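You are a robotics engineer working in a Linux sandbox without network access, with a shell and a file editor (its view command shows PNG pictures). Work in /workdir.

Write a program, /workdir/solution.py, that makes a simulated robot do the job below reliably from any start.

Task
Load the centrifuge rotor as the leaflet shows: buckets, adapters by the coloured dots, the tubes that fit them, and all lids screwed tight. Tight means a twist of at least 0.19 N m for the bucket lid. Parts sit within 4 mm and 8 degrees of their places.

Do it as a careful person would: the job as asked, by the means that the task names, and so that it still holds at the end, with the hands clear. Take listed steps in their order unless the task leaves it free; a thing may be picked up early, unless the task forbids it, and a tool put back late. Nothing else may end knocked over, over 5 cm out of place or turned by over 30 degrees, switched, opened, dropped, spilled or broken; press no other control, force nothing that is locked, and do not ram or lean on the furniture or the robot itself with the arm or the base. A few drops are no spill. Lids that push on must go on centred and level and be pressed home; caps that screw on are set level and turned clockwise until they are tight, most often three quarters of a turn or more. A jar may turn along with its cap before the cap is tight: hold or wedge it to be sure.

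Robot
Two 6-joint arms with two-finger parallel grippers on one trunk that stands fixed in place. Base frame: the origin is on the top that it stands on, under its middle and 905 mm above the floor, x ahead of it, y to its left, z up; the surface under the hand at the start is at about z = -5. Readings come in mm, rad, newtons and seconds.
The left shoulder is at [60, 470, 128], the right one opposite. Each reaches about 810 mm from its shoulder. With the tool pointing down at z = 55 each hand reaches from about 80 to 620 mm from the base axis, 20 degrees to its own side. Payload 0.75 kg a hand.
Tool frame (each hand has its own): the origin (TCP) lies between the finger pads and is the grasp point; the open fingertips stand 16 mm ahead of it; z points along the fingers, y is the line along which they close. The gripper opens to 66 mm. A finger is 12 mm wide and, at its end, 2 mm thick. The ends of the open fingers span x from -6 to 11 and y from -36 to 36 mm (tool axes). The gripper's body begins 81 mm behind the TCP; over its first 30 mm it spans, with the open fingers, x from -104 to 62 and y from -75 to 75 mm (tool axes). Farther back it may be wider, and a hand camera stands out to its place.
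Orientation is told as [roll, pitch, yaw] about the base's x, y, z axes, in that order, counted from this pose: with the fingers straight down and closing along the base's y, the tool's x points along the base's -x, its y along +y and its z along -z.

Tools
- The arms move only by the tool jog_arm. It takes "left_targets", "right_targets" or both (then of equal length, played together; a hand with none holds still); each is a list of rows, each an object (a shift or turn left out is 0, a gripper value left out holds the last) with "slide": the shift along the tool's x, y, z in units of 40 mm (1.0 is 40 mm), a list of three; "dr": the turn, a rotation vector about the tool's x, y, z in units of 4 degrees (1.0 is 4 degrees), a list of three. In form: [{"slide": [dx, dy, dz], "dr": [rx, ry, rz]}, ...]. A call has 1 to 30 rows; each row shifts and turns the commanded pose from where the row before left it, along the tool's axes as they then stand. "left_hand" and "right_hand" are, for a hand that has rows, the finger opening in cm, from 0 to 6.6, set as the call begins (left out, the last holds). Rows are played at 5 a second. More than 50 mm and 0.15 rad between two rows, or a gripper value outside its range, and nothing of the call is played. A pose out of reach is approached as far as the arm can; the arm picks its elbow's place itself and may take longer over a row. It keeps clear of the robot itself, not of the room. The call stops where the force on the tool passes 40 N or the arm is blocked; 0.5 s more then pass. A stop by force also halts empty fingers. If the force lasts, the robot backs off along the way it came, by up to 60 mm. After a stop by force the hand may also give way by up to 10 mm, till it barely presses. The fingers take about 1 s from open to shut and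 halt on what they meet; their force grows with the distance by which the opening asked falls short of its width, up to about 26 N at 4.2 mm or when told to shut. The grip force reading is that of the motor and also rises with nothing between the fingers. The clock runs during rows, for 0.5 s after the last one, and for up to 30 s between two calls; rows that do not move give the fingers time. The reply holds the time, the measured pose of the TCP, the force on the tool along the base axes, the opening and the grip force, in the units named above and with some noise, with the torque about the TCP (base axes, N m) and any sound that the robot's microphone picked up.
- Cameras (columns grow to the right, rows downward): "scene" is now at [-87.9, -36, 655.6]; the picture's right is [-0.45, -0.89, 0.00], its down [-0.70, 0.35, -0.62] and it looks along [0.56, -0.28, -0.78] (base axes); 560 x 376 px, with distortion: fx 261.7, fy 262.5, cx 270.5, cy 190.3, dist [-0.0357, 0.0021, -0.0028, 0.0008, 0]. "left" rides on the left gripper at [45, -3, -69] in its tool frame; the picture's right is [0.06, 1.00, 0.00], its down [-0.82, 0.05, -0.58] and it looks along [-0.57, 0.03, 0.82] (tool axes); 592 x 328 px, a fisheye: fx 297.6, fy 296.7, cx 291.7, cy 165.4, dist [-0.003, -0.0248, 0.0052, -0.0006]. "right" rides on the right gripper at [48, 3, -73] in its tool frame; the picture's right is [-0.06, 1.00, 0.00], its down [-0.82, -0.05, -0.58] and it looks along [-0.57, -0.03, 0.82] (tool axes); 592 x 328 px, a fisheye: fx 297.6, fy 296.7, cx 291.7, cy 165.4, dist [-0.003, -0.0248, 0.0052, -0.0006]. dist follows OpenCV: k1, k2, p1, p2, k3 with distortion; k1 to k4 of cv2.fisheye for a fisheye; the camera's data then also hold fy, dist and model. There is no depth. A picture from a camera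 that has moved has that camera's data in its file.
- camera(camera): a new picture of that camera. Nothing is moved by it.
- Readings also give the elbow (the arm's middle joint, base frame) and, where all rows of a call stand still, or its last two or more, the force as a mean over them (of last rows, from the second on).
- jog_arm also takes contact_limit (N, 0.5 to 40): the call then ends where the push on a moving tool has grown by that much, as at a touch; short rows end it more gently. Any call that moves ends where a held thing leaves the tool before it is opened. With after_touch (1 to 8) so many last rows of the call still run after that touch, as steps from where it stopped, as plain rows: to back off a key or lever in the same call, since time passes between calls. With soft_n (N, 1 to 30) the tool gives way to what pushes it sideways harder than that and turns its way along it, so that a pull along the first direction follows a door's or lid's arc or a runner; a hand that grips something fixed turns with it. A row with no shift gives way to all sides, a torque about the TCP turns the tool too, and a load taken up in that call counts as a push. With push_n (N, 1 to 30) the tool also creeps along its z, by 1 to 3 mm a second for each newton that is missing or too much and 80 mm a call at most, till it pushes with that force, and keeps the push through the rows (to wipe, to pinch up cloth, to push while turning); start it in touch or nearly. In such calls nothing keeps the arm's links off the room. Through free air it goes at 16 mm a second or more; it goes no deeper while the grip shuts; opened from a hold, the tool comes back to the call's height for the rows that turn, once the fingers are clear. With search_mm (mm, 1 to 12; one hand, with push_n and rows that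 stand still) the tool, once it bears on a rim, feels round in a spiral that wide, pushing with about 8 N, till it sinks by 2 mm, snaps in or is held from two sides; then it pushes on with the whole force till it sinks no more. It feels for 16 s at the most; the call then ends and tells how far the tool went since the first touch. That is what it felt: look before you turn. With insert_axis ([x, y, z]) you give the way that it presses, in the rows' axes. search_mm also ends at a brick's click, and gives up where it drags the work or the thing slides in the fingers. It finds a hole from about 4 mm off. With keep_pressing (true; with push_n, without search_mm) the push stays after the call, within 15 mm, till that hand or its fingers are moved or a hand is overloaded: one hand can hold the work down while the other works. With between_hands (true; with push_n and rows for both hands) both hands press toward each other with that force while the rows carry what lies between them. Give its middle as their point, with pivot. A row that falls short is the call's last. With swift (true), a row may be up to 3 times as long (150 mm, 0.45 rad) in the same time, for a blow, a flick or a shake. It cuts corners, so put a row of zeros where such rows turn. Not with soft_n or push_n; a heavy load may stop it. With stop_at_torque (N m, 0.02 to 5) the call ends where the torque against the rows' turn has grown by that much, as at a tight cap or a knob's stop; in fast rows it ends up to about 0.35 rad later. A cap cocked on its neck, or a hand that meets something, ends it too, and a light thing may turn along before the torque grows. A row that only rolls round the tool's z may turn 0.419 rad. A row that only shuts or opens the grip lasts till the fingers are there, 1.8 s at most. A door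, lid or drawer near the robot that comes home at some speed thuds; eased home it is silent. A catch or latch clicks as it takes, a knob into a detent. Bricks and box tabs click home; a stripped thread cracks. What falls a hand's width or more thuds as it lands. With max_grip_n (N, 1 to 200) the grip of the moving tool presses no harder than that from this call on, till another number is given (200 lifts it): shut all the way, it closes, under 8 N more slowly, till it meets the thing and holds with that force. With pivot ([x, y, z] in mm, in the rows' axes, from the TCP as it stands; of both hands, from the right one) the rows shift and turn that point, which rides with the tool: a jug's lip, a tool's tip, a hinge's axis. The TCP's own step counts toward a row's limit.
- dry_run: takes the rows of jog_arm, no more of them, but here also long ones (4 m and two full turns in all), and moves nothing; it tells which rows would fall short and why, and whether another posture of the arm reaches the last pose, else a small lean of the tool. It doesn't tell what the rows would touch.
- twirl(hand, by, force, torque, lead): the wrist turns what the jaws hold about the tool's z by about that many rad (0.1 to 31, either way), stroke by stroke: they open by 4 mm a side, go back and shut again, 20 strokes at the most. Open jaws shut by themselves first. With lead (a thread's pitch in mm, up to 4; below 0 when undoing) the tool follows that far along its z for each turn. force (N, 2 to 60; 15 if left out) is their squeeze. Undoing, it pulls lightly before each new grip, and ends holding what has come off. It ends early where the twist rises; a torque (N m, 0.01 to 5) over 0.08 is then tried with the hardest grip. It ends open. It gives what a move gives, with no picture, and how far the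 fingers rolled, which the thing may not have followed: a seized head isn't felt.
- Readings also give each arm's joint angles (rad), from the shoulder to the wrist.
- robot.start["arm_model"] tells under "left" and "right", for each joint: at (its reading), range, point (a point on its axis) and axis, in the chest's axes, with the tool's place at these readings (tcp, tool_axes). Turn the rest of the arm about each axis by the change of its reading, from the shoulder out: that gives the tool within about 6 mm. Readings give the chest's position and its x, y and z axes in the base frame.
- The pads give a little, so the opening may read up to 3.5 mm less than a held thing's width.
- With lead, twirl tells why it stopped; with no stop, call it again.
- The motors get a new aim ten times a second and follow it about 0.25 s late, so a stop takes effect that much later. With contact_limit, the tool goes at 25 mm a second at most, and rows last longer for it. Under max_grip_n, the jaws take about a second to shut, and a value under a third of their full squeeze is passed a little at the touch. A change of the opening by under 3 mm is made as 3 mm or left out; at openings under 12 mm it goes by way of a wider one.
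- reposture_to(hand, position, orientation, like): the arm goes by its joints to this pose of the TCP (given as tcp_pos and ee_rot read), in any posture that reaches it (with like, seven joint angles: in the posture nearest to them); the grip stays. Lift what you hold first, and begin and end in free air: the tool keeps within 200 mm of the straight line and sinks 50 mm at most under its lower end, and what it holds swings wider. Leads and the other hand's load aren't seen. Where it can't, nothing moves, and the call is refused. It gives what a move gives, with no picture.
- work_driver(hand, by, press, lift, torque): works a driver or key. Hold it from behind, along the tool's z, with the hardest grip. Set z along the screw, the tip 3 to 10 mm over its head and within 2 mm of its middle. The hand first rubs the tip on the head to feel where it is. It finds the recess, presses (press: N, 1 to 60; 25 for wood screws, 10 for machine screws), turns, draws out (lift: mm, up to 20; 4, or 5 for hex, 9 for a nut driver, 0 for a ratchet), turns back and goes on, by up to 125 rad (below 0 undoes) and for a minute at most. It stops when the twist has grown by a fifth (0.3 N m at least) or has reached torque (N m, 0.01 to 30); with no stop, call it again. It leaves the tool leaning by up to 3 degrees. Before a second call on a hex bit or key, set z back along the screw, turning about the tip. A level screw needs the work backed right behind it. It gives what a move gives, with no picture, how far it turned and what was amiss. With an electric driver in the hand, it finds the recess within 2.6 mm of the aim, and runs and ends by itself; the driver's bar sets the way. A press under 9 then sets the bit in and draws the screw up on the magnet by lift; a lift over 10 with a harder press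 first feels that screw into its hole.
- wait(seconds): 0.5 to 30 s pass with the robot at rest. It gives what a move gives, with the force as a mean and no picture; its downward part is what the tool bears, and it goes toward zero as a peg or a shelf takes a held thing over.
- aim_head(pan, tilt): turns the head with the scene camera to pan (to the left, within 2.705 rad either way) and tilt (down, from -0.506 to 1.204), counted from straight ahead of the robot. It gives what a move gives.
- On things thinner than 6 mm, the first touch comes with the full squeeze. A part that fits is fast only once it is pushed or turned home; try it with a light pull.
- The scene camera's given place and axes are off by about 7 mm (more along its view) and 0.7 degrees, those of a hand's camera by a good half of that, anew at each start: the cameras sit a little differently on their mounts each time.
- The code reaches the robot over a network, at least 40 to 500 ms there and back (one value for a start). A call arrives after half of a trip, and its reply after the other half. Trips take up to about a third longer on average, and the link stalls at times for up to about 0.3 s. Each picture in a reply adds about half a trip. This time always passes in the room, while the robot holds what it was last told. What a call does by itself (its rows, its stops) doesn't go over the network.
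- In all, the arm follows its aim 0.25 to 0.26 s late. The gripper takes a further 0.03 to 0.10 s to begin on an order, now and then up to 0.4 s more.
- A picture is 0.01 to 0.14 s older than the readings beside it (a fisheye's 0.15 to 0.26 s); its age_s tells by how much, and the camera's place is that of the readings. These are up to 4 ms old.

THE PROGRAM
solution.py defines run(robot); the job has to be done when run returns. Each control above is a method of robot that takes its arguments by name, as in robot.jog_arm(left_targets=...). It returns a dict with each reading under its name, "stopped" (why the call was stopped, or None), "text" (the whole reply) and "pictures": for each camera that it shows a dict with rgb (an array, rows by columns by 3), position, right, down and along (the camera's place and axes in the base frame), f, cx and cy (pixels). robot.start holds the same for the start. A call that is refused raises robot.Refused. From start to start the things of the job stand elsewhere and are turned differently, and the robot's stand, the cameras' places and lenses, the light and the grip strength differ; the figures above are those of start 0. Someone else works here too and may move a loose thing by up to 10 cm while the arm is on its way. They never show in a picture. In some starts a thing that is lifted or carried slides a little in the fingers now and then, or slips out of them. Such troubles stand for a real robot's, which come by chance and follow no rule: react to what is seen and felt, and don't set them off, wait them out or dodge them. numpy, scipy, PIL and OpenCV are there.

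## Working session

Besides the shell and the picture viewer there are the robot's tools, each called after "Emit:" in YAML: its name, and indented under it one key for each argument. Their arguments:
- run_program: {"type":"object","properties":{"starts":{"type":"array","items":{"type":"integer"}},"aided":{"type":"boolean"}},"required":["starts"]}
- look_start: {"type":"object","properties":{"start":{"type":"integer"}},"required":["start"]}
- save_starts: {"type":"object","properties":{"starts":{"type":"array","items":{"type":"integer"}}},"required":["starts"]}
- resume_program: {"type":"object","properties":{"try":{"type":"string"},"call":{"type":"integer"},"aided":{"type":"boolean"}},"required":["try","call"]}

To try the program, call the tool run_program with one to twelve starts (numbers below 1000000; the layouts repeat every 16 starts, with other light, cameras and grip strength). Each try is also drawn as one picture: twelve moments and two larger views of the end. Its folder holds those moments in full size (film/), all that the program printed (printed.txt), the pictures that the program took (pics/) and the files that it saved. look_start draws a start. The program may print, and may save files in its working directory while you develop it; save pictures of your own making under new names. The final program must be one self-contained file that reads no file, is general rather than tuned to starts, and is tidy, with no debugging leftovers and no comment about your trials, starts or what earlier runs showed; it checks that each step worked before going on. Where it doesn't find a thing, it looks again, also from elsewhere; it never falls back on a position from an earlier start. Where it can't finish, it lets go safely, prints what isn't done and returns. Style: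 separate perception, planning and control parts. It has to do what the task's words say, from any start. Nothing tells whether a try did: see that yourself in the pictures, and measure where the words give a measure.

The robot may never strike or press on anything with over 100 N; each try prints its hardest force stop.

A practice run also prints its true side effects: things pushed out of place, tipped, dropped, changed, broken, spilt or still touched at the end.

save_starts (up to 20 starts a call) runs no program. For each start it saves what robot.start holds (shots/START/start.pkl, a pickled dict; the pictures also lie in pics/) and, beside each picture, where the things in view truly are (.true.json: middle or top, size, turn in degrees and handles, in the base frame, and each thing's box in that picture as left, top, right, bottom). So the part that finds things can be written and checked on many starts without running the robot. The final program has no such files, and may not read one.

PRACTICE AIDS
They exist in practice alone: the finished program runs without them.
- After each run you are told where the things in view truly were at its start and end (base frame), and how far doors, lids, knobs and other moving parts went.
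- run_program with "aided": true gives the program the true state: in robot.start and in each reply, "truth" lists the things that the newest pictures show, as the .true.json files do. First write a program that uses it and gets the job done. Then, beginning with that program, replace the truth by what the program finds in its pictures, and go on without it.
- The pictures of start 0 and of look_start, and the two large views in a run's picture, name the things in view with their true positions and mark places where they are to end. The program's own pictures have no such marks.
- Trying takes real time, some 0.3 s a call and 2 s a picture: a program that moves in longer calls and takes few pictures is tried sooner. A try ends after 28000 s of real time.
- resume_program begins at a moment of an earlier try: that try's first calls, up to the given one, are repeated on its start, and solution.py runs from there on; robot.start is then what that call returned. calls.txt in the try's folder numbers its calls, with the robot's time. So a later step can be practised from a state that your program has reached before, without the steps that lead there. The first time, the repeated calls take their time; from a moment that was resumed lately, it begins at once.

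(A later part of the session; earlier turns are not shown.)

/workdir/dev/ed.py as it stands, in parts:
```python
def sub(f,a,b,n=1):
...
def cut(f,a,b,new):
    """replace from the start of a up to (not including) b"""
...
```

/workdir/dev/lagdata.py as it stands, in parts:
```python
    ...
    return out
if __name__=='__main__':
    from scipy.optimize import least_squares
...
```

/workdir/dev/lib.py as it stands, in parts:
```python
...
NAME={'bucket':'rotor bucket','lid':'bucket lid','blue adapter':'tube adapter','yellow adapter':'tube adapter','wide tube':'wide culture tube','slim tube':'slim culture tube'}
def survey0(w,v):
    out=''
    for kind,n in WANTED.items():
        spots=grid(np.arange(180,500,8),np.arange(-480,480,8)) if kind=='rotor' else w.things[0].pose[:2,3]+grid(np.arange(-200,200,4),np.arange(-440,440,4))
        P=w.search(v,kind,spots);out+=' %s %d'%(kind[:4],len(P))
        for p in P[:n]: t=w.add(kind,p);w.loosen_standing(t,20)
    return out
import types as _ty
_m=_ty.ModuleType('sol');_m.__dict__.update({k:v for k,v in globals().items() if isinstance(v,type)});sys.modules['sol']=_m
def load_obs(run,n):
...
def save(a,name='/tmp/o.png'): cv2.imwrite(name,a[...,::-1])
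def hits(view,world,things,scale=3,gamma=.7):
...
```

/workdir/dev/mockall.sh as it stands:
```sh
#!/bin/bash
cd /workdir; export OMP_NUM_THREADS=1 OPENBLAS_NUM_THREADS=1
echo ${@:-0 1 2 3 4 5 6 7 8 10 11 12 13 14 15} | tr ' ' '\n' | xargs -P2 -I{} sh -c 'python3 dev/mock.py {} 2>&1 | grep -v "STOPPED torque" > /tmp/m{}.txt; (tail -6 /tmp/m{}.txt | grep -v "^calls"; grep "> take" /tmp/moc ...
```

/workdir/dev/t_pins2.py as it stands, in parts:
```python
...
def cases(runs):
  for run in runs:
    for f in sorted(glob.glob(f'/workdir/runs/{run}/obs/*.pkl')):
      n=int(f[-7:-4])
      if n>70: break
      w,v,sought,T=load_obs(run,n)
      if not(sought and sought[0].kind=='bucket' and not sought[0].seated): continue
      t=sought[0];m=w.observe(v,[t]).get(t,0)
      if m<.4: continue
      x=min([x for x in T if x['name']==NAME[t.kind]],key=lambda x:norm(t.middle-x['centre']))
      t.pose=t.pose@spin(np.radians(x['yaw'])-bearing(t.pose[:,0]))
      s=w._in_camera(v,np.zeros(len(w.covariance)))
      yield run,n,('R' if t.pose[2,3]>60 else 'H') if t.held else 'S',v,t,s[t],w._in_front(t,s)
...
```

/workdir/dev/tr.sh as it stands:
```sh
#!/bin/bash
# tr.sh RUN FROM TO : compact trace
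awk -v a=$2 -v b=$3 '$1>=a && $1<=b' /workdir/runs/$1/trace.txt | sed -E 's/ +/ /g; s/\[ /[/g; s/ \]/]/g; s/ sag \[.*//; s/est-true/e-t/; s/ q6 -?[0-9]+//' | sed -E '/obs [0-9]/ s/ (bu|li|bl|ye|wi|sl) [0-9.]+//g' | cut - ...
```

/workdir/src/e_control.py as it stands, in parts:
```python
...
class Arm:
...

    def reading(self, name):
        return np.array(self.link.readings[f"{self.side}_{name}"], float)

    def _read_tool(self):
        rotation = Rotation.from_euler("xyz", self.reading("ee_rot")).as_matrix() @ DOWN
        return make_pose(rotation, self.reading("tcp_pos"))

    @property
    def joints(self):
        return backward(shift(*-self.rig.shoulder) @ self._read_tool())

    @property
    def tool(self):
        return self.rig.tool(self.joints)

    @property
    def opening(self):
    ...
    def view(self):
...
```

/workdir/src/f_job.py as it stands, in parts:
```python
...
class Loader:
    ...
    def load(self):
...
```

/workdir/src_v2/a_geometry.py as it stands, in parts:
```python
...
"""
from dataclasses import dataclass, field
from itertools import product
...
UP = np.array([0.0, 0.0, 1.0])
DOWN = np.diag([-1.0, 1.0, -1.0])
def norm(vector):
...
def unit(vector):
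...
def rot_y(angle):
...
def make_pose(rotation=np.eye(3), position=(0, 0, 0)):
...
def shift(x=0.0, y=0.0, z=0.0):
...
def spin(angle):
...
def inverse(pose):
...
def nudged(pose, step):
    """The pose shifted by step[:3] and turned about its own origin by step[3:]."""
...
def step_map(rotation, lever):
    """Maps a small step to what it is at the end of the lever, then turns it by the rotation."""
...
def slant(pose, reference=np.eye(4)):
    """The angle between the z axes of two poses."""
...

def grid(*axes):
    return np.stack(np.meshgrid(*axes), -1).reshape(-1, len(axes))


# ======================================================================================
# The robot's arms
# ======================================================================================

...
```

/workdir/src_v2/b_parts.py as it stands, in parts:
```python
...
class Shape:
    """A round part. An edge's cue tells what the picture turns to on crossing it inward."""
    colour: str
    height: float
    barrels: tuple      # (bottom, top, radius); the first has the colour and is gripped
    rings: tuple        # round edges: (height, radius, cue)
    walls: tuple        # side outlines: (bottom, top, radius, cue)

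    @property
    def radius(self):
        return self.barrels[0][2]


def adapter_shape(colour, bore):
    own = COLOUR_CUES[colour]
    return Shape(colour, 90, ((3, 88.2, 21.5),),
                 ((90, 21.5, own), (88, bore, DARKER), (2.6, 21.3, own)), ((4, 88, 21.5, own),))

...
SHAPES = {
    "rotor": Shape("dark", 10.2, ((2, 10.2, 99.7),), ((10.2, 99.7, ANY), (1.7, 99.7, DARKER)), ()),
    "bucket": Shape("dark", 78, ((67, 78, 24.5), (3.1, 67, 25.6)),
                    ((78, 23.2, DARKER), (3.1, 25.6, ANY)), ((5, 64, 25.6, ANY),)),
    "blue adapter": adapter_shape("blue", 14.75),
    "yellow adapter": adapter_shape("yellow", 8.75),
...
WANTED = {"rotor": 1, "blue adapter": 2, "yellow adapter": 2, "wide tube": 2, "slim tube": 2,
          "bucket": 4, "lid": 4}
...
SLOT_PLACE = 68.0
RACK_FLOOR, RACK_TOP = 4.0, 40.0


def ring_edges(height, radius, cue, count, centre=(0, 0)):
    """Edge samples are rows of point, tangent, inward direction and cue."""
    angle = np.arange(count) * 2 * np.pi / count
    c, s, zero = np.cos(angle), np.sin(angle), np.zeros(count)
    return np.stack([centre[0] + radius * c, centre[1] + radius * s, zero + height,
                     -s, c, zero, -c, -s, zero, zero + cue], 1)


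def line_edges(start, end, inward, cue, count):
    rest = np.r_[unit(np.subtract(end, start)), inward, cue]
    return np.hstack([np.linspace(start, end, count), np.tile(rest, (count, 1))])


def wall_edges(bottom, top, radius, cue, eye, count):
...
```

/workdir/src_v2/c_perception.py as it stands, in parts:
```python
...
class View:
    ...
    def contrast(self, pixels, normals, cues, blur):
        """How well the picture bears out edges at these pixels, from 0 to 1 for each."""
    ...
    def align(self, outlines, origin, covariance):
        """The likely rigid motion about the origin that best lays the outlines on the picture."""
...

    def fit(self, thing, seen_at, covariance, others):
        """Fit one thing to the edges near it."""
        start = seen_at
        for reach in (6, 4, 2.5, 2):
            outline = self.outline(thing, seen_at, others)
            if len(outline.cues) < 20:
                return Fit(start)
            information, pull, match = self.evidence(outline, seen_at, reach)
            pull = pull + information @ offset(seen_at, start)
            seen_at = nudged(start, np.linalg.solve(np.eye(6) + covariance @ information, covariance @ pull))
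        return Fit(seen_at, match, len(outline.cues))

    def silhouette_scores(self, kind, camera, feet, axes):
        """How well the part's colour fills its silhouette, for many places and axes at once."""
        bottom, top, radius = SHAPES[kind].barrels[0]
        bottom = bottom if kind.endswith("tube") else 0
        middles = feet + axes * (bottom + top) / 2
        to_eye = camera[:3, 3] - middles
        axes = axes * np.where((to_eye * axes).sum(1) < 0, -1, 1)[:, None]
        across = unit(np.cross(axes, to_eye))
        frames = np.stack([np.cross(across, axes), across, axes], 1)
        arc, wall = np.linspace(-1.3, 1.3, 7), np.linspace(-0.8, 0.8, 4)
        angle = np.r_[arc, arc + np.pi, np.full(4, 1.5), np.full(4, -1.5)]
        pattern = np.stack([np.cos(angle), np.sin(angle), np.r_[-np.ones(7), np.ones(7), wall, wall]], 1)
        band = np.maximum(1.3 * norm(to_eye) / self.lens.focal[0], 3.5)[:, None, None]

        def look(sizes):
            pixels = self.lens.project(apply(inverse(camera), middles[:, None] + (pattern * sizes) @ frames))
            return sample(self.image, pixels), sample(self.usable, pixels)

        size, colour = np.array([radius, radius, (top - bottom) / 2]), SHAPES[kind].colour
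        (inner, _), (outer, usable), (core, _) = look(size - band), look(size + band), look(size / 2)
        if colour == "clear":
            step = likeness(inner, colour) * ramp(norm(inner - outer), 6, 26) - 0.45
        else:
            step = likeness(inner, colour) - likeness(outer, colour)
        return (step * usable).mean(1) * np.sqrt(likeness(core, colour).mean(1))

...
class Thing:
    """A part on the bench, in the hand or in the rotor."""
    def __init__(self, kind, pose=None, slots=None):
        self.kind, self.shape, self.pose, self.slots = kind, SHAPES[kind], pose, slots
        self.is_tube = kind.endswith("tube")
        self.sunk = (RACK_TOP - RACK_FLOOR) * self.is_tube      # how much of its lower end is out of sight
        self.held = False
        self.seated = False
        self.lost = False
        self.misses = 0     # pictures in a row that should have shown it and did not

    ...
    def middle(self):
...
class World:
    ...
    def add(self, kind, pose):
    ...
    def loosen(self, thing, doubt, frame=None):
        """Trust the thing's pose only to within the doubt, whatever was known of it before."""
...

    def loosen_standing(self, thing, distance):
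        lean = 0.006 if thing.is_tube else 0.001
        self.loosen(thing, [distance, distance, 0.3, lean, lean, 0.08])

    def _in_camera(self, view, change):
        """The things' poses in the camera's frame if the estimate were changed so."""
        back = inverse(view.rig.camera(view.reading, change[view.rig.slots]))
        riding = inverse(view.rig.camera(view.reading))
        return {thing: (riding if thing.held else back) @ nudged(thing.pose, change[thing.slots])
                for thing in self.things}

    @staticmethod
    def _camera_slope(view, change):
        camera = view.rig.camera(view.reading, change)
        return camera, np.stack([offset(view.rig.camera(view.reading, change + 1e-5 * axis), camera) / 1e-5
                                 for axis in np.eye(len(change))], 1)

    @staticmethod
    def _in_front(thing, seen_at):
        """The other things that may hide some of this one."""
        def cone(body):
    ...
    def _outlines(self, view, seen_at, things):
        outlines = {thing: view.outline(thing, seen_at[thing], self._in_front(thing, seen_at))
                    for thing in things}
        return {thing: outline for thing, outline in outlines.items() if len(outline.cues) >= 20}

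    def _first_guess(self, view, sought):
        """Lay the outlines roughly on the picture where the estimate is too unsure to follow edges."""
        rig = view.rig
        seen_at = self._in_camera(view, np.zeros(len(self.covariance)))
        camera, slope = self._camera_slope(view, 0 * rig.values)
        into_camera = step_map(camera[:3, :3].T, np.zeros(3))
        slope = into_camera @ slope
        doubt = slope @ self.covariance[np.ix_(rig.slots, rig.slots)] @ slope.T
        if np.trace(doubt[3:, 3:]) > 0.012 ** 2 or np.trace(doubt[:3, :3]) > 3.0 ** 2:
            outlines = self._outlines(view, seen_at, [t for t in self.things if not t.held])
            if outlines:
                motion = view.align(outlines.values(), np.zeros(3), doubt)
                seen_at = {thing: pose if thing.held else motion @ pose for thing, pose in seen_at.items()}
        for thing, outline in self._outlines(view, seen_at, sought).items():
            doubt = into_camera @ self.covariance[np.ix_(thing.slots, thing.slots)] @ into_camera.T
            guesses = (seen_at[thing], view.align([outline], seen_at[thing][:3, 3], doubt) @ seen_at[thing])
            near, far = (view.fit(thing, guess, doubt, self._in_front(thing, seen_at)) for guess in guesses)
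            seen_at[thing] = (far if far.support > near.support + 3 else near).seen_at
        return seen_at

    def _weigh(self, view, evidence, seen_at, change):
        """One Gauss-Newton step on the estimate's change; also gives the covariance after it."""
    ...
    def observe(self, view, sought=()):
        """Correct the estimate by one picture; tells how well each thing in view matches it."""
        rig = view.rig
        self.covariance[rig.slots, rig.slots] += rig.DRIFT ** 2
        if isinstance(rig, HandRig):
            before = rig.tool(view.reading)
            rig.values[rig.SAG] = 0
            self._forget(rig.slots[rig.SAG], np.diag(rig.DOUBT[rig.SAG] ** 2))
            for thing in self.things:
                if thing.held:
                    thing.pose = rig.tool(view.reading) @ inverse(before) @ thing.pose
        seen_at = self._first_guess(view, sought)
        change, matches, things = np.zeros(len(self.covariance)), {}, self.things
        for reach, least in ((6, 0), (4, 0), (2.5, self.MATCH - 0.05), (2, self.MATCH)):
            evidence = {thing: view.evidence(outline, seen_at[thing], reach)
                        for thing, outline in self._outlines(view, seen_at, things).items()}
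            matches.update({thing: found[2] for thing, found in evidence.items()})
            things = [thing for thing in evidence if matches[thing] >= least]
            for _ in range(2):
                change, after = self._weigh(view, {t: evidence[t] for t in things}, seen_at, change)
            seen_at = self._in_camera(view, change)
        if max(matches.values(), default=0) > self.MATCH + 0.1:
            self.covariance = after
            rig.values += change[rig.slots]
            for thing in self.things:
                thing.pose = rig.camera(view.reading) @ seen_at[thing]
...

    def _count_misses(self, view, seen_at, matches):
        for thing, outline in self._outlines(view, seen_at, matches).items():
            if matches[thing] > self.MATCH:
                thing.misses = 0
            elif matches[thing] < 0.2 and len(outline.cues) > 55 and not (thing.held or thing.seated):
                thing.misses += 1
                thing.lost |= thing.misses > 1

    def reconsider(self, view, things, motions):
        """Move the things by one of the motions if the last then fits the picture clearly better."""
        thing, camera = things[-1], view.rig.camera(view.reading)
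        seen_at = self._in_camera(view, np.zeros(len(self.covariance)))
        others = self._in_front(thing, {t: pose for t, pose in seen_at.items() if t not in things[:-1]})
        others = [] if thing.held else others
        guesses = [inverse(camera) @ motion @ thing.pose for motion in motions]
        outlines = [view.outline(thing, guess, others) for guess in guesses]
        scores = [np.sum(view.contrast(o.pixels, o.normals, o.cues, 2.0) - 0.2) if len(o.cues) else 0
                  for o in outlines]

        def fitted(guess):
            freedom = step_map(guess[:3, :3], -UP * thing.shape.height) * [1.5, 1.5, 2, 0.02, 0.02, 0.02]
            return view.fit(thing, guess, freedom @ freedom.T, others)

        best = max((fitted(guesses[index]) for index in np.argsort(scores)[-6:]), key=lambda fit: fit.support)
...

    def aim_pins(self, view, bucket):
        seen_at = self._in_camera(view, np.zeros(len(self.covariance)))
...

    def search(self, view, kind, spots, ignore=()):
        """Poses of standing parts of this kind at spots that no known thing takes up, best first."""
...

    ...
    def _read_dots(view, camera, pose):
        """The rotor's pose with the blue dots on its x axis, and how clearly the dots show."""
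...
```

```bash
cd /workdir
python3 dev/slides.py runs/017_*; dev/tr.sh 017_start21 487 496 | cut -c1-150; dev/tr.sh 017_start35 125 128 | cut -c1-150; for r in runs/017_*; do echo $r $(grep "turned.*True" $r/trace.txt | awk '{print $3}'); done
```

```text
017_start21 424 scre lid d(1 0 -8) t-1
017_start25 
017_start26 
017_start28 
017_start30 
017_start31 
017_start33 
017_start35 127 DROP take bucket; 127 take bucket d(-0 1 26) t0
017_start36 
017_start38 341 take wide d(1 0 13) t-1
017_start39 
017_start40 152 line bucket d(-1 4 -1) t-6
 487 obs 163 ro 0.96 li* 0.64
 487 lid moved [-0.2 0.2 0.] [0. 0.4 -0.1] at [379.2 -95.8 152.7] e-t [-2.6 -1. 1.3] tilt 0.4/1 yaw -52
 488 go r 5 [381.1 -98.5 182.3] err [0.4 -0.7 -0.5] [0.2 0. 0.3] F [14.7 15.1 4.1] Tz -0.04 w 54.9 foot 130.3 e-t [-3.1 -1.1 0.9] tilt 0.2/0 yaw -52
 489 go r 4 [380.5 -98.1 164.6] err [-0.2 -0.4 0.4] [-0.1 0.1 0.1] F [10.2 11.7 3.5] Tz -0.02 w 54.9 foot 112.6 e-t [-2.7 -0.8 1.2] tilt 0.1/0 yaw -52
 489 > line_up
 490 go r 2 [380.7 -98.3 155.2] err [-0. -0.6 0.4] [-0. 0. -0.1] F [10.7 10.9 2.8] Tz -0.04 w 54.9 foot 103.2 e-t [-2.5 -1. 0.8] tilt 0.1/0 yaw -52
 491 obs 164 ro 1.00 li* 0.57
 491 lid moved [-0.2 0.4 -0.4] [0.6 0.6 0.1] at [379.3 -96.5 102.7] e-t [-2.3 -0.9 0.3] tilt 0.9/0 yaw -52
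 492 go r 2 [381.3 -98.2 144.4] err [0.9 -0.8 -1.] [-0.1 0.1 0.] F [1.2 -0.8 4.4] Tz 0.00 w 54.9 foot 92.2 e-t [-2.6 -0.2 0.8] tilt 0.1/1 yaw -52
 493 go r 3 [379.6 -98.2 166.5] err [-0.7 -0.7 2.1] [0. -0.3 0.1] F [0.6 0.3 -7.] Tz 0.03 w 54.9 foot 114.3 e-t [-2.2 -0.1 0.9] tilt 0.4/1 yaw -52
 494 go r 3 [380. -96.9 153.2] err [-0.4 0.6 -1.7] [0.1 0.2 -0.4] F [-0.4 0.8 3.8] Tz -0.03 w 54.9 foot 101.0 e-t [-3. -0.7 0.6] tilt 0.2/1 yaw -52
 495 obs 165 ro 1.00 li* 0.24
 495 lid moved [-0.2 0. 0.] [-0.1 0. 0.] at [378.8 -95.6 101.] e-t [-3.2 -0.7 0.6] tilt 0.1/1 yaw -52
 495 SETBACK the lid is not seen in the fingers
 495 > recover
 495 SETBACK holding
 125 go r 7 [312.8 -162.8 76.2] err [0.4 0.4 1.1] [-0. 0.1 -0.4] F [0.7 1. 4.5] Tz 0.01 w 65.9
 127 STOPPED row 6 ( the held thing left the tool; the commanded pose 
 127 SOUND DROP bucket from [311.3 -164.8 39.1] hand x [-0.6 -0.8]
 127 go r 4 [312.7 -162.7 101.5] err [-0.2 -0.1 0.7] [-0.1 0.1 -0.] F [-1.2 -0.8 -0.1] Tz -0.03 w 0.0 foot 25.8 e-t [0. 5.1 21.8] tilt 0.1/0 yaw -0
 127 SETBACK the right arm stopped: stopped in row 6 (right hand): the held thing left the tool; the commanded pose is now the measured one
 127 > recover
runs/017_start21 537
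runs/017_start25 540 536 534 534
runs/017_start26 537 537 537 541
runs/017_start28 537 539 534 537
runs/017_start30 537 537 540 537
runs/017_start31 543 539 534 534
runs/017_start33 539 546 546 536
runs/017_start35 534 546 546 544
runs/017_start36 534 540 540 537
runs/017_start38 534 536 549 544
runs/017_start39 539 536 537 537
runs/017_start40 544 546 539 536
```

```bash
cd /workdir && cat > /tmp/v.py <<'E'
exec(open('/workdir/dev/lib.py').read())
A=[]
for n in (164,165):
    w,v,s,T=load_obs('017_start21',n);m=w.observe(v,s);print(m[s[0]],v.grain);A.append(hits(v,w,s,scale=2)[:, 200:1000])
save(np.hstack(A))
E
python3 /tmp/v.py; dev/tr.sh 017_start21 420 430 | cut -c1-150
```

```text
0.5683704337441878 1.1109433
0.24301203365405494 1.1185836
 420 go r 5 [368.3 0.9 132.5] err [-1.4 1.4 -5.4] [-0.1 0.3 -0.] F [3.4 6.3 4.6] Tz 0.05 w 65.9
 421 go r 2 [370.9 0.6 152.1] err [1.2 1.1 14.1] [0.9 -0.9 0.] F [4.2 7.8 0.8] Tz -0.06 w 65.9
 422 go r 3 [369.4 -1.2 135.7] err [-0.4 -0.6 -2.2] [-0.2 0.2 0.1] F [-3.9 -5.8 -6.8] Tz -0.03 w 65.9
 423 > screw
 424 go r 15 [369.6 0.5 133.1] err [-0. 1.9 -6.2] [-0.1 -0.2 0.2] F [-4. -5.9 4.4] Tz 0.10 w 54.9 foot 77.1 e-t [-3. -0.2 -6.3] tilt 1.8/1 yaw 96
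 424 turned 198 False
 426 go r 6 [367.3 1.8 165.8] err [-1.2 0.5 -9.6] [-0.6 0.4 -0.1] F [15.2 24.7 5.8] Tz 0.02 w 65.9
 426 > inspect_slot
 427 obs 146 ro 0.98 li* 0.57
 427 lid moved [-0.2 -0.1 0.1] [-1.9 0.3 0.1] at [370.9 -1.2 84.3] e-t [-3. -0.1 1.9] tilt 1.9/0 yaw 96
 427 slot bucket [0.1 -0.8 12.1] e-t [-1.9 -0.6 1.4] tilt 1.0/0 yaw -0
 427 slot yellow adapter [0.2 -0.4 16.1] e-t [-2.1 -0.1 1.4] tilt 0.9/0 yaw -82
 427 slot slim tube [1.1 -0.1 22.] e-t [-2.7 -0.3 1.6] tilt 0.8/0 yaw -53
 427 slot lid [-1.3 0.4 84.] e-t [-3. -0.1 1.9] tilt 1.9/0 yaw 96
 427 > advance t=801 wall 968
 428 obs 147 ro 0.86
 428 > tighten
 430 go r 29 [373.6 -0.6 169.7] err [1.3 0.7 -4.9] [-0.6 0.1 0.] F [13.6 23.5 7.] Tz -0.07 w 65.9
 430 > inspect_slot
```

View /tmp/o.png

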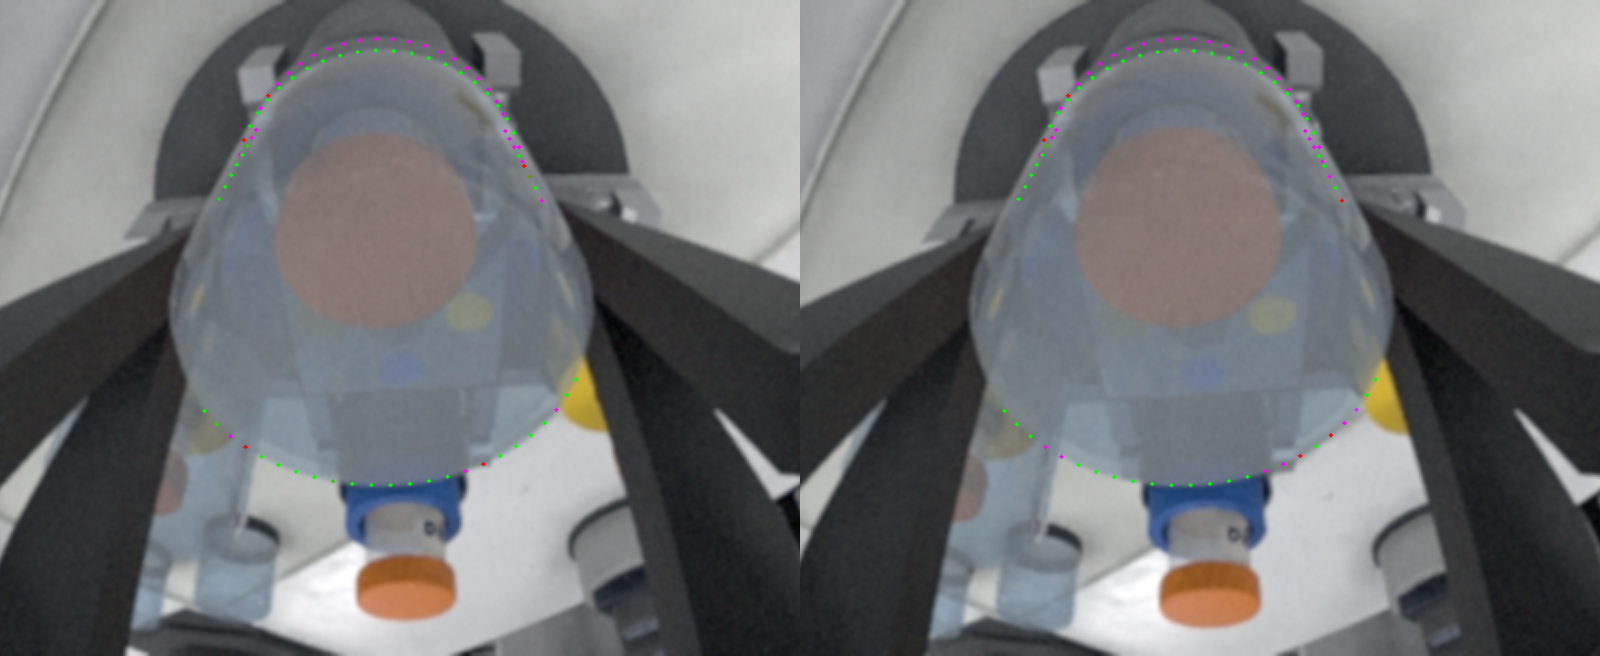

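```bash
cd /workdir && cat > dev/moves.py <<'E'
"""when a loose part jumped (truth), and what the program's matches for it were afterwards"""
exec(open('/workdir/dev/lib.py').read())
for r in sys.argv[1:]:
    F=sorted(glob.glob(r+'/obs/*.pkl'));run=r.split('/')[1];out=[];tr=open(r+'/trace.txt').read()
    if 'find_again' not in tr: continue
    for f in F[12:70]:
        n=int(f[-7:-4]);w,args,s,T=pickle.load(open(f,'rb'))
        B=[t for t in w.things if t.kind=='bucket']
        odd=[x for x in T or [] if x['name']=='rotor bucket' and x['centre'][2]<44 and min(norm(b.middle[:2]-x['centre'][:2]) for b in B)>15]
        if odd and not out:
            x=odd[0];out.append('obs %d true %s'%(n,x['centre'][:2]));first=n
    if not out: continue
    # which thing: the one that later sits there
    for f in F[first:]:
        w2,_,_,_=pickle.load(open(f,'rb'));k=[i for i,t in enumerate(w2.things) if t.kind=='bucket' and norm(t.middle[:2]-x['centre'][:2])<12]
        if k: last=int(f[-7:-4]);k=k[0];break
    for n in range(first-3,last):
        w,v,s,T=load_obs(run,n);t=w.things[k];p=t.middle;m=w.observe(v,s);o=w._outlines(v,w._in_camera(v,np.zeros(len(w.covariance))),[t])
        out.append('%d%s%s:%s'%(n,'h' if v.lens.fisheye else 's','*'*(t in s),'%.2f/%d'%(m[t],len(o[t].cues)) if t in m and t in o else '-'))
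    print(run,'was',p[:2].round(),' '.join(out))
E
python3 dev/moves.py runs/016_start{1,4,13} runs/017_start{21,40}; grep -h "slot bucket" runs/01[67]_*/trace.txt | sed -E 's/.*tilt ([0-9.]+)\/([0-9]+).*/\1 \2/' | awk '{e[int($1)]++; t[$2]++} END{for(k in e) print "est",k,e[k]; for(k in t) print "true",k,t[k]}' | sort | tr '\n' ';'
```

```text
016_start4 was [ 311. -110.] obs 23 true [323.0, -139.0] 20h:- 21h:0.61/84 22s:0.85/124 23h:0.15/38 24h:0.15/38 25h:0.12/26 26h:0.13/26 27h:- 28h:0.05/43 29h:0.13/121 30s:0.08/124
017_start40 was [307.  89.] obs 46 true [288.0, 156.0] 43h*:0.88/110 44h:0.88/110 45s:0.55/128 46h*:0.23/108 47s:0.18/128
est 0 329;est 1 148;est 2 28;est 3 6;est 4 1;true 0 512;
```

```bash
cd /workdir && cat > dev/regress.py <<'E'
"""regress.py TAG RUN... : replays observe() on the stored pictures -> /tmp/reg_TAG.pkl"""
import os;os.environ['OMP_NUM_THREADS']=os.environ['OPENBLAS_NUM_THREADS']='1'
exec(open('/workdir/dev/lib.py').read())
cv2.setNumThreads(1)
def one(run):
    out=[]
    for f in sorted(glob.glob(f'/workdir/runs/{run}/obs/*.pkl')):
        n=int(f[-7:-4]);w,v,s,T=load_obs(run,n);m=w.observe(v,s)
        o=w._outlines(v,w._in_camera(v,np.zeros(len(w.covariance))),m)
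        for t in o:
            c=[x for x in T or [] if x['name']==NAME.get(t.kind)]
            x=min(c,key=lambda x:norm(t.middle-x['centre'])) if c else None
            out.append(dict(run=run,n=n,i=w.things.index(t),kind=t.kind,hand=v.lens.fisheye,sought=t in s,held=t.held,seated=t.seated,match=m[t],count=len(o[t].cues),err=t.middle-x['centre'] if x else np.full(3,np.nan),tilt=np.degrees(slant(t.pose))-(x['tilt'] if x else 0)))
    return out
if __name__=='__main__':
    from multiprocessing import Pool
    with Pool(2) as p: R=sum(p.map(one,sys.argv[2:],1),[])
    pickle.dump(R,open(f'/tmp/reg_{sys.argv[1]}.pkl','wb'))
E
cat > dev/regsum.py <<'E'
import pickle,sys,numpy as np
np.set_printoptions(precision=2,suppress=True)
for tag in sys.argv[1:]:
    R=pickle.load(open(f'/tmp/reg_{tag}.pkl','rb'));print('==',tag)
    bias={r:np.nanmedian([x['err'] for x in R if x['run']==r and x['seated'] and x['sought']],0) for r in {x['run'] for x in R}}
    for k in('bucket','adapter','tube','lid'):
        s=''
        for st in('loose','held','seated'):
            X=[x for x in R if x['sought'] and x['kind'].endswith(k) and st==('held' if x['held'] else 'seated' if x['seated'] else 'loose')]
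            m=np.array([x['match'] for x in X]);e=np.array([np.linalg.norm((x['err']-bias[x['run']])[:2]) for x in X]);t=np.abs([x['tilt'] for x in X])
            s+=' | %s m %s e %s t %.1f'%(st,np.percentile(m,[0,3,50]),np.nanpercentile(e,[50,97]),np.percentile(t,97))
        print(k[:4],s)
E
time python3 dev/regress.py base 017_start{21,25,26,28,30,31,33,35,36,38,39,40} && python3 dev/regsum.py base
```

```text
== base
buck  | loose m [0.23 0.55 0.77] e [1.01 2.57] t 0.1 | held m [0.51 0.64 0.78] e [0.83 2.03] t 0.7 | seated m [0.55 0.64 0.79] e [0.66 1.66] t 1.5
adap  | loose m [0.94 0.97 1.  ] e [0.94 2.22] t 0.1 | held m [0.92 0.94 0.98] e [0.63 1.79] t 0.6 | seated m [0.9  0.9  0.96] e [0.51 1.18] t 0.7
tube  | loose m [0.77 0.77 0.86] e [1.48 2.85] t 0.5 | held m [0.67 0.69 0.83] e [0.84 2.74] t 0.7 | seated m [0.7  0.71 0.85] e [0.67 1.19] t 0.6
lid  | loose m [0.57 0.61 0.72] e [0.96 2.21] t 0.2 | held m [0.24 0.45 0.63] e [0.81 2.1 ] t 2.5 | seated m [0.35 0.4  0.54] e [0.61 1.53] t 2.6
real	3m11.320s
user	6m5.008s
sys	0m6.359s
```

```bash
cd /workdir && cp -r src src_v3 && python3 - <<'E'
exec(open('dev/ed.py').read())
sub('c','''    def fit(self, thing, seen_at, covariance, others):
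        """Fit one thing to the edges near it."""
        start = seen_at
        for reach in (6, 4, 2.5, 2):''','''    def fit(self, thing, seen_at, covariance, others, reaches=(6, 4, 2.5, 2)):
        """Fit one thing to the edges near it, sought within so many pixels in each round."""
        start = seen_at
        for reach in reaches:''')
cut('c','            guesses = (seen_at[thing], view.align','        return seen_at\n','''            others = self._in_front(thing, seen_at)
            aligned = view.align([outline], seen_at[thing][:3, 3], doubt) @ seen_at[thing]
            fits = [view.fit(thing, seen_at[thing], doubt, others, (2.5, 2, 2)),
                    view.fit(thing, seen_at[thing], doubt, others), view.fit(thing, aligned, doubt, others)]
            seen_at[thing] = fits[np.argmax([fit.support - 3 * rank for rank, fit in enumerate(fits)])].seen_at
''')
cut('c','        change, matches, things = np.zeros','            seen_at = self._in_camera(view, change)','''        change, matches = np.zeros(len(self.covariance)), {}
        for reach, least in ((6, 0), (4, 0), (2.5, self.MATCH - 0.05), (2, self.MATCH)):
            evidence = {thing: view.evidence(outline, seen_at[thing], min(reach, 2.5) if thing in sought else reach)
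                        for thing, outline in self._outlines(view, seen_at, self.things).items()}
            matches = {thing: found[2] for thing, found in evidence.items()}
            evidence = {thing: found for thing, found in evidence.items() if matches[thing] >= least}
            for _ in range(2):
                change, after = self._weigh(view, evidence, seen_at, change)
''')
E
time python3 dev/regress.py b 017_start{21,25,26,28,30,31,33,35,36,38,39,40} && python3 dev/regsum.py b
cat > /tmp/ms.py <<'E'
import pickle,sys,numpy as np
R=pickle.load(open('/tmp/reg_b.pkl','rb'))
for kind in('rotor','bucket','adapter','tube','lid'):
  for hand in(1,0):
    X=[x for x in R if x['kind'].endswith(kind) and x['hand']==hand and not x['held'] and not x['seated'] and (kind=='rotor' or np.linalg.norm(x['err'])<12)]
    print(kind,'hand' if hand else 'scene',' '.join('%d-%d: n%d <.15:%d <.25:%d <.35:%d |'%(a,b,len(Y:=[x['match'] for x in X if a<=x['count']<b]),*[sum(y<t for y in Y) for t in(.15,.25,.35)]) for a,b in((20,35),(35,55),(55,999))))
E
python3 /tmp/ms.py
```

```text
== b
buck  | loose m [0.04 0.54 0.75] e [1.04 2.57] t 0.1 | held m [0.62 0.64 0.79] e [0.86 2.2 ] t 0.8 | seated m [0.55 0.59 0.8 ] e [0.61 1.63] t 1.4
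adap  | loose m [0.94 0.97 1.  ] e [0.88 2.25] t 0.1 | held m [0.92 0.94 0.98] e [0.63 1.56] t 0.6 | seated m [0.9  0.91 0.96] e [0.49 1.16] t 0.6
tube  | loose m [0.77 0.77 0.86] e [1.41 2.8 ] t 0.5 | held m [0.67 0.69 0.83] e [0.8  2.76] t 0.7 | seated m [0.69 0.7  0.84] e [0.65 1.14] t 0.6
lid  | loose m [0.56 0.6  0.72] e [0.98 2.18] t 0.2 | held m [0.43 0.46 0.64] e [0.76 2.21] t 2.5 | seated m [0.38 0.43 0.54] e [0.61 1.52] t 2.5
rotor hand 20-35: n166 <.15:0 <.25:0 <.35:0 | 35-55: n266 <.15:0 <.25:0 <.35:0 | 55-999: n957 <.15:0 <.25:0 <.35:0 |
rotor scene 20-35: n0 <.15:0 <.25:0 <.35:0 | 35-55: n0 <.15:0 <.25:0 <.35:0 | 55-999: n316 <.15:0 <.25:0 <.35:0 |
bucket hand 20-35: n69 <.15:0 <.25:1 <.35:2 | 35-55: n184 <.15:1 <.25:1 <.35:3 | 55-999: n1152 <.15:0 <.25:1 <.35:4 |
bucket scene 20-35: n0 <.15:0 <.25:0 <.35:0 | 35-55: n0 <.15:0 <.25:0 <.35:0 | 55-999: n270 <.15:1 <.25:6 <.35:11 |
adapter hand 20-35: n98 <.15:0 <.25:1 <.35:1 | 35-55: n102 <.15:0 <.25:0 <.35:0 | 55-999: n598 <.15:0 <.25:0 <.35:3 |
adapter scene 20-35: n0 <.15:0 <.25:0 <.35:0 | 35-55: n0 <.15:0 <.25:0 <.35:0 | 55-999: n530 <.15:32 <.25:52 <.35:70 |
tube hand 20-35: n100 <.15:0 <.25:0 <.35:0 | 35-55: n113 <.15:0 <.25:0 <.35:0 | 55-999: n240 <.15:0 <.25:0 <.35:0 |
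tube scene 20-35: n0 <.15:0 <.25:0 <.35:0 | 35-55: n0 <.15:0 <.25:0 <.35:0 | 55-999: n721 <.15:102 <.25:112 <.35:125 |
lid hand 20-35: n367 <.15:1 <.25:1 <.35:7 | 35-55: n594 <.15:1 <.25:1 <.35:2 | 55-999: n1547 <.15:0 <.25:0 <.35:4 |
lid scene 20-35: n0 <.15:0 <.25:0 <.35:0 | 35-55: n0 <.15:0 <.25:0 <.35:0 | 55-999: n1039 <.15:0 <.25:3 <.35:9 |
real	3m45.788s
user	7m9.896s
sys	0m7.731s
```

```bash
cd /workdir && python3 - <<'E'
exec(open('dev/ed.py').read())
sub('a','from dataclasses import','from contextlib import suppress\nfrom dataclasses import')
sub('a','''def grid(*axes):
    return np.stack(np.meshgrid(*axes), -1).reshape(-1, len(axes))
''','''def grid(*axes):
    return np.stack(np.meshgrid(*axes), -1).reshape(-1, len(axes))


def spots_around(centre, ahead, aside, step):
    return centre[:2] + grid(np.arange(-ahead, ahead + 1, step), np.arange(-aside, aside + 1, step))
''')
# ---- parts
sub('b','''        return self.barrels[0][2]
''','''        return self.barrels[0][2]

    @property
    def coloured(self):
        """The bottom and the top of the stretch that has the colour."""
        return self.barrels[0][0] * (self.colour == "orange"), self.height
''')
sub('b','the first has the colour and is gripped','the first is the one to grip')
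sub('b','''RACK_FLOOR, RACK_TOP = 4.0, 40.0
''','''RACK_FLOOR, RACK_TOP = 4.0, 40.0

STANDING = [np.eye(4)]
LYING = make_pose(rot_y(np.pi / 2))
ATTITUDES = STANDING + [make_pose(DOWN)] + [spin(angle) @ LYING for angle in np.radians(np.arange(0, 360, 15))]


def rested(kind, pose):
    """The nearest pose in which a part rests on the tray: on an end or lying; a tube stands in the rack."""
    shape, axis = SHAPES[kind], pose[:3, 2]
    level = unit(axis * (UP if abs(axis[2]) > 0.7 else 1 - UP))
    pose = nudged(pose, np.r_[0, 0, 0, np.cross(axis, level)])
    pose[2, 3] = (shape.radius * norm(level[:2]) + shape.height * (level[2] < 0)
                  + RACK_FLOOR * (level[2] > 0 and kind.endswith("tube")))
    return pose
''')
# ---- perception
cut('c','    def silhouette_scores','        arc, wall = ','''    def best_fit(self, thing, guesses, covariance, others):
        """The best of the fits from the most promising guesses."""
        outlines = [self.outline(thing, guess, others) for guess in guesses]
        scores = [np.sum(self.contrast(o.pixels, o.normals, o.cues, 2.0 if self.lens.fisheye else 1.0) - 0.2)
                  if len(o.cues) else 0 for o in outlines]
        fits = [self.fit(thing, guesses[index], covariance, others) for index in np.argsort(scores)[-6:]]
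        return max(fits, key=lambda fit: fit.support)

    def silhouette_scores(self, kind, camera, feet, axis):
        """How well the part's colour fills its silhouette, for many places at once."""
        (bottom, top), radius = SHAPES[kind].coloured, SHAPES[kind].radius
        middles = feet + axis * (bottom + top) / 2
        to_eye = camera[:3, 3] - middles
        axes = axis * np.where(to_eye @ axis < 0, -1, 1)[:, None]
        across = unit(np.cross(axes, to_eye))
        frames = np.stack([np.cross(across, axes), across, axes], 1)
''')
cut('c','        self.held = False\n        self.seated','    @property\n    def top','''        self.home = pose        # where it last stood
        self.held = False
        self.seated = False
        self.astray = False     # it has moved by itself, so that it may rest in any way
        self.misses = 0.0       # about how many whole views of it have failed to show it, in a row

    @property
    def lost(self):
        return self.misses > 1.2

    def lose(self):
        self.misses, self.astray = np.inf, True

''')
cut('c','    def loosen_standing','    @staticmethod\n    def _camera_slope','''    def loosen_resting(self, thing, distance):
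        if thing.astray:
            self.loosen(thing, [distance, distance, 2, 0.02, 0.02, 0.08], shift(*thing.middle))
        else:
            lean = 0.006 if thing.is_tube else 0.001
            self.loosen(thing, [distance, distance, 0.3, lean, lean, 0.08])

    def _in_camera(self, view, change=None):
        """The things' poses in the camera's frame, as they would be after this change of the estimate."""
        change = np.zeros(len(self.covariance)) if change is None else change
        back = inverse(view.rig.camera(view.reading, change[view.rig.slots]))
        riding = inverse(view.rig.camera(view.reading))
        return {thing: (riding if thing.held else back) @ nudged(thing.pose, change[thing.slots])
                for thing in self.things if not thing.lost}

''')
sub('c','self._in_camera(view, np.zeros(len(self.covariance)))','self._in_camera(view)',0)
sub('c','[t for t in self.things if not t.held]','[thing for thing in seen_at if not thing.held]')
sub('c','self._outlines(view, seen_at, self.things)','self._outlines(view, seen_at, seen_at)')
sub('c','''            for thing in self.things:
                thing.pose = rig.camera(view.reading) @ seen_at[thing]
''','''            for thing, pose in seen_at.items():
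                thing.pose = rig.camera(view.reading) @ pose
''')
cut('c','    def _count_misses','    def aim_pins','''    def _count_misses(self, view, seen_at, matches):
        for thing, outline in self._outlines(view, seen_at, matches).items():
            if matches[thing] > self.MATCH + 0.05:
                thing.misses = 0
            elif matches[thing] < (0.25 if view.lens.fisheye else 0.15) and not (thing.held or thing.seated):
                thing.misses += min(len(outline.cues) / 100, 1)

    def reconsider(self, view, things, motions):
        """Move the things by one of the motions if the last then fits the picture clearly better."""
        thing, camera, seen_at = things[-1], view.rig.camera(view.reading), self._in_camera(view)
        others = self._in_front(thing, {t: pose for t, pose in seen_at.items() if t not in things[:-1]})
        others = [] if thing.held else others
        freedom = np.diag(np.repeat([2, 0.02], 3) ** 2)
        best = view.best_fit(thing, [inverse(camera) @ motion @ thing.pose for motion in motions], freedom, others)
        if best.support > max(view.fit(thing, seen_at[thing], freedom, others).support, 0) + 10:
            self.move(things, camera @ best.seen_at @ inverse(thing.pose))

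    @staticmethod
    def move(things, motion):
        for thing in things:
            thing.pose = motion @ thing.pose

''')
cut('c','    def search(self','    @staticmethod\n    def _read_dots','''    def search(self, view, kind, spots, attitudes):
        """Poses of parts of this kind at spots that no known thing takes up, best first."""
        shape, camera = SHAPES[kind], view.rig.camera(view.reading)
        known = [thing for thing in self.things if not (thing.lost or thing.seated and kind == "rotor")]
        for other in known:
            spots = spots[norm(spots - other.middle[:2]) > other.shape.radius + shape.radius - 6]
        if not len(spots):
            return []
        others = [(other.kind, inverse(camera) @ other.pose) for other in known]
        spots = np.c_[spots, np.zeros(len(spots))]
        rests = [rested(kind, attitude @ shift(z=-np.mean(shape.coloured))) for attitude in attitudes]
        scores = np.array([view.silhouette_scores(kind, camera, spots + rest[:3, 3], rest[:3, 2]) for rest in rests])
        freedom = step_map(camera[:3, :3].T, np.zeros(3)) * [5, 5, 2, 0.01, 0.01, 0.1]
        found = []
        for _ in range(16):
            colour = scores.max()
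            if colour < 0.08:
                break
            near = norm(spots - spots[scores.max(0).argmax()]) < 1.2 * shape.radius + 5
            guesses = [shift(*spot) @ rest for rest, row in zip(rests, scores[:, near])
                       for spot in spots[near][np.argsort(-row)[:60 // len(rests)]]]
            if kind == "rotor":
                *guesses, colour = self._read_dots(view, camera, guesses[0])
            fit = view.best_fit(Thing(kind), inverse(camera) @ guesses, freedom @ freedom.T, others)
            if fit.match > (0.55 if kind == "lid" else max(0.42, 0.95 - colour)):
                found.append((fit.match + colour / 2, rested(kind, camera @ fit.seen_at)))
            scores[:, near] = 0
        poses = []
        for _, pose in sorted(found, key=lambda entry: -entry[0]):
            if all(norm(pose[:2, 3] - other[:2, 3]) > 1.8 * shape.radius for other in poses):
                poses.append(pose)
        return poses

''')
E
cat dev/t_survey.py; ls shots
```

```text
exec(open('/workdir/dev/lib.py').read())
ims=[]
for s in [int(a) for a in sys.argv[1:]] or [0,1,2,3,4,5,6,7,8,10,11,12,13,14,15]:
    d=pickle.load(open(f'/workdir/shots/{s}/start.pkl','rb'));T=truth_of(s);t0=time.time()
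    head=HeadRig();w=World([head]);p=d['pictures']['scene'];v=View(p,head,given(p));out=survey0(w,v)
    t1=time.time();m=w.observe(v);t2=time.time()
    for t in w.of_kind('bucket'): w.aim_pins(v,t)
    E=np.array([min((t.middle-x['centre'] for x in T if x['name']==NAME[t.kind]),key=norm) for t in w.things[1:]])
    print(s,out,'max',norm(E-np.median(E,0)).max().round(1),'yaw',(np.degrees(bearing(w.things[0].pose[:,0]))+45-T[0]['yaw']).round(1),np.array([np.degrees(bearing(t.pose[:,0]))-T[0]['yaw'] for t in w.of_kind('bucket')]).round(),'min match %.2f'%min(m.values()),'%.1f %.1f %.1f'%(t1-t0,t2-t1,time.time()-t2))
    ims.append(overlay(v,w,2.5)[200:850,200:1150])
mont(ims[:4],'/workdir/tmp/a.png',2,1,1)
0
1
10
11
12
13
14
15
16
17
18
19
2
20
21
22
23
24
26
27
28
29
3
30
31
32
33
37
38
4
42
5
6
7
8
```

```bash
cd /workdir && python3 - <<'E'
exec(open('dev/ed.py').read())
sub('c','''                    for thing in things}
        return {thing: outline for''','''                    for thing in things if thing in seen_at}
        return {thing: outline for''')
cut('dev/lib.py','def survey0','import types','''def survey0(w,v):
    out=''
    for kind,n in WANTED.items():
        spots=grid(np.arange(150,520,8),np.arange(-520,520,8)) if kind=='rotor' else spots_around(w.things[0].middle,220,460,4)
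        P=w.search(v,kind,spots,STANDING);out+=' %s %d'%(kind[:4],len(P)) if len(P)!=n else ''
        for p in P[:n]: t=w.add(kind,p);w.loosen_resting(t,20)
    return out
''')
cut('dev/t_survey.py','for s in [int(a)','    d=pickle',"for s in [int(a) for a in sys.argv[1:]] or sorted(int(f.split('/')[-1]) for f in glob.glob('/workdir/shots/*')):\n")
sub('dev/t_survey.py',",'%.1f %.1f %.1f'%(t1-t0,t2-t1,time.time()-t2))",",'%.0fs'%(t1-t0))")
E
python3 dev/t_survey.py
```

```text
0  max 13.3 yaw -0.2 [ 35.   0. -40. -52.] min match 0.63 10s
1  buck 5 max 7.4 yaw 0.0 [ 37. -38.  40. -41.] min match 0.46 9s
2  wide 1 max 11.3 yaw 0.6 [ 34.  -1.  35. -41.] min match 0.69 9s
3  max 10.2 yaw 0.1 [ -1.  18.  20. -56.] min match 0.73 9s
4  max 10.0 yaw 0.4 [ 24.  37. -51.  23.] min match 0.69 9s
5  max 8.9 yaw 0.6 [ 72. -32. -34. -18.] min match 0.61 9s
6  max 7.9 yaw 0.2 [ -4.  -8.  -5. -10.] min match 0.72 8s
7  max 11.2 yaw 0.7 [ -0.   2. -51.  47.] min match 0.65 8s
8  max 7.6 yaw 0.8 [  3. -21. -34. -24.] min match 0.64 9s
10  max 5.5 yaw 0.3 [ 2. -5. -7. -7.] min match 0.70 8s
11  max 9.9 yaw 0.5 [ 33.   1. -52. -44.] min match 0.67 9s
12  max 6.0 yaw -0.7 [ 27.  -0. -58.   4.] min match 0.75 9s
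13  max 9.9 yaw 0.4 [ 36.  20. -51.  21.] min match 0.69 9s
14  max 9.3 yaw -0.1 [  0.  -1.  38. -38.] min match 0.69 9s
15  max 6.8 yaw 0.2 [-3.  0. 33. 43.] min match 0.73 9s
16  max 8.4 yaw -0.3 [ 30. -46.  30. -43.] min match 0.65 8s
17  max 7.5 yaw 0.4 [ 35.   0. -40. -51.] min match 0.66 8s
18  max 5.3 yaw -0.3 [ -1.   2. -51. -42.] min match 0.69 9s
19  max 11.6 yaw 0.8 [-68. -54. -65. -47.] min match 0.66 9s
20  max 11.4 yaw 0.9 [ 25.  -0. -49.  28.] min match 0.67 8s
21  max 6.0 yaw -0.2 [  2. -23.  54.  63.] min match 0.69 8s
22  max 6.6 yaw 0.8 [ -2.  -6. -14.  -6.] min match 0.67 8s
23  max 12.9 yaw 1.0 [ 33. -41. -52. -40.] min match 0.63 8s
24  wide 1 slim 0 max 7.1 yaw -0.1 [ -1. -22. -38. -25.] min match 0.60 7s
26  max 5.1 yaw 0.1 [ -3. -15.  -3. -10.] min match 0.72 8s
27  max 13.0 yaw 0.8 [ 36. -41. -51. -42.] min match 0.67 9s
28  max 5.9 yaw -0.7 [ -5.  -2. -59. -46.] min match 0.74 9s
29  max 8.3 yaw 0.5 [ 17.  20.  33. -55.] min match 0.65 9s
30  max 6.3 yaw -0.2 [ 36.   2.  37. -41.] min match 0.77 9s
31  max 9.2 yaw -0.2 [ 28.  -1.  32. -44.] min match 0.71 9s
32  max 8.8 yaw -0.5 [ -0.   0.  36. -41.] min match 0.65 9s
33  max 12.8 yaw 0.2 [ 35. -37.  41. -41.] min match 0.68 9s
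37  lid 5 max 6.7 yaw 0.4 [-28. -16. -19. -31.] min match 0.74 9s
38  max 6.5 yaw 0.2 [-11.  -4. -16. -10.] min match 0.66 8s
42  max 6.9 yaw 0.4 [ 1. -0. -9. -8.] min match 0.69 8s
```

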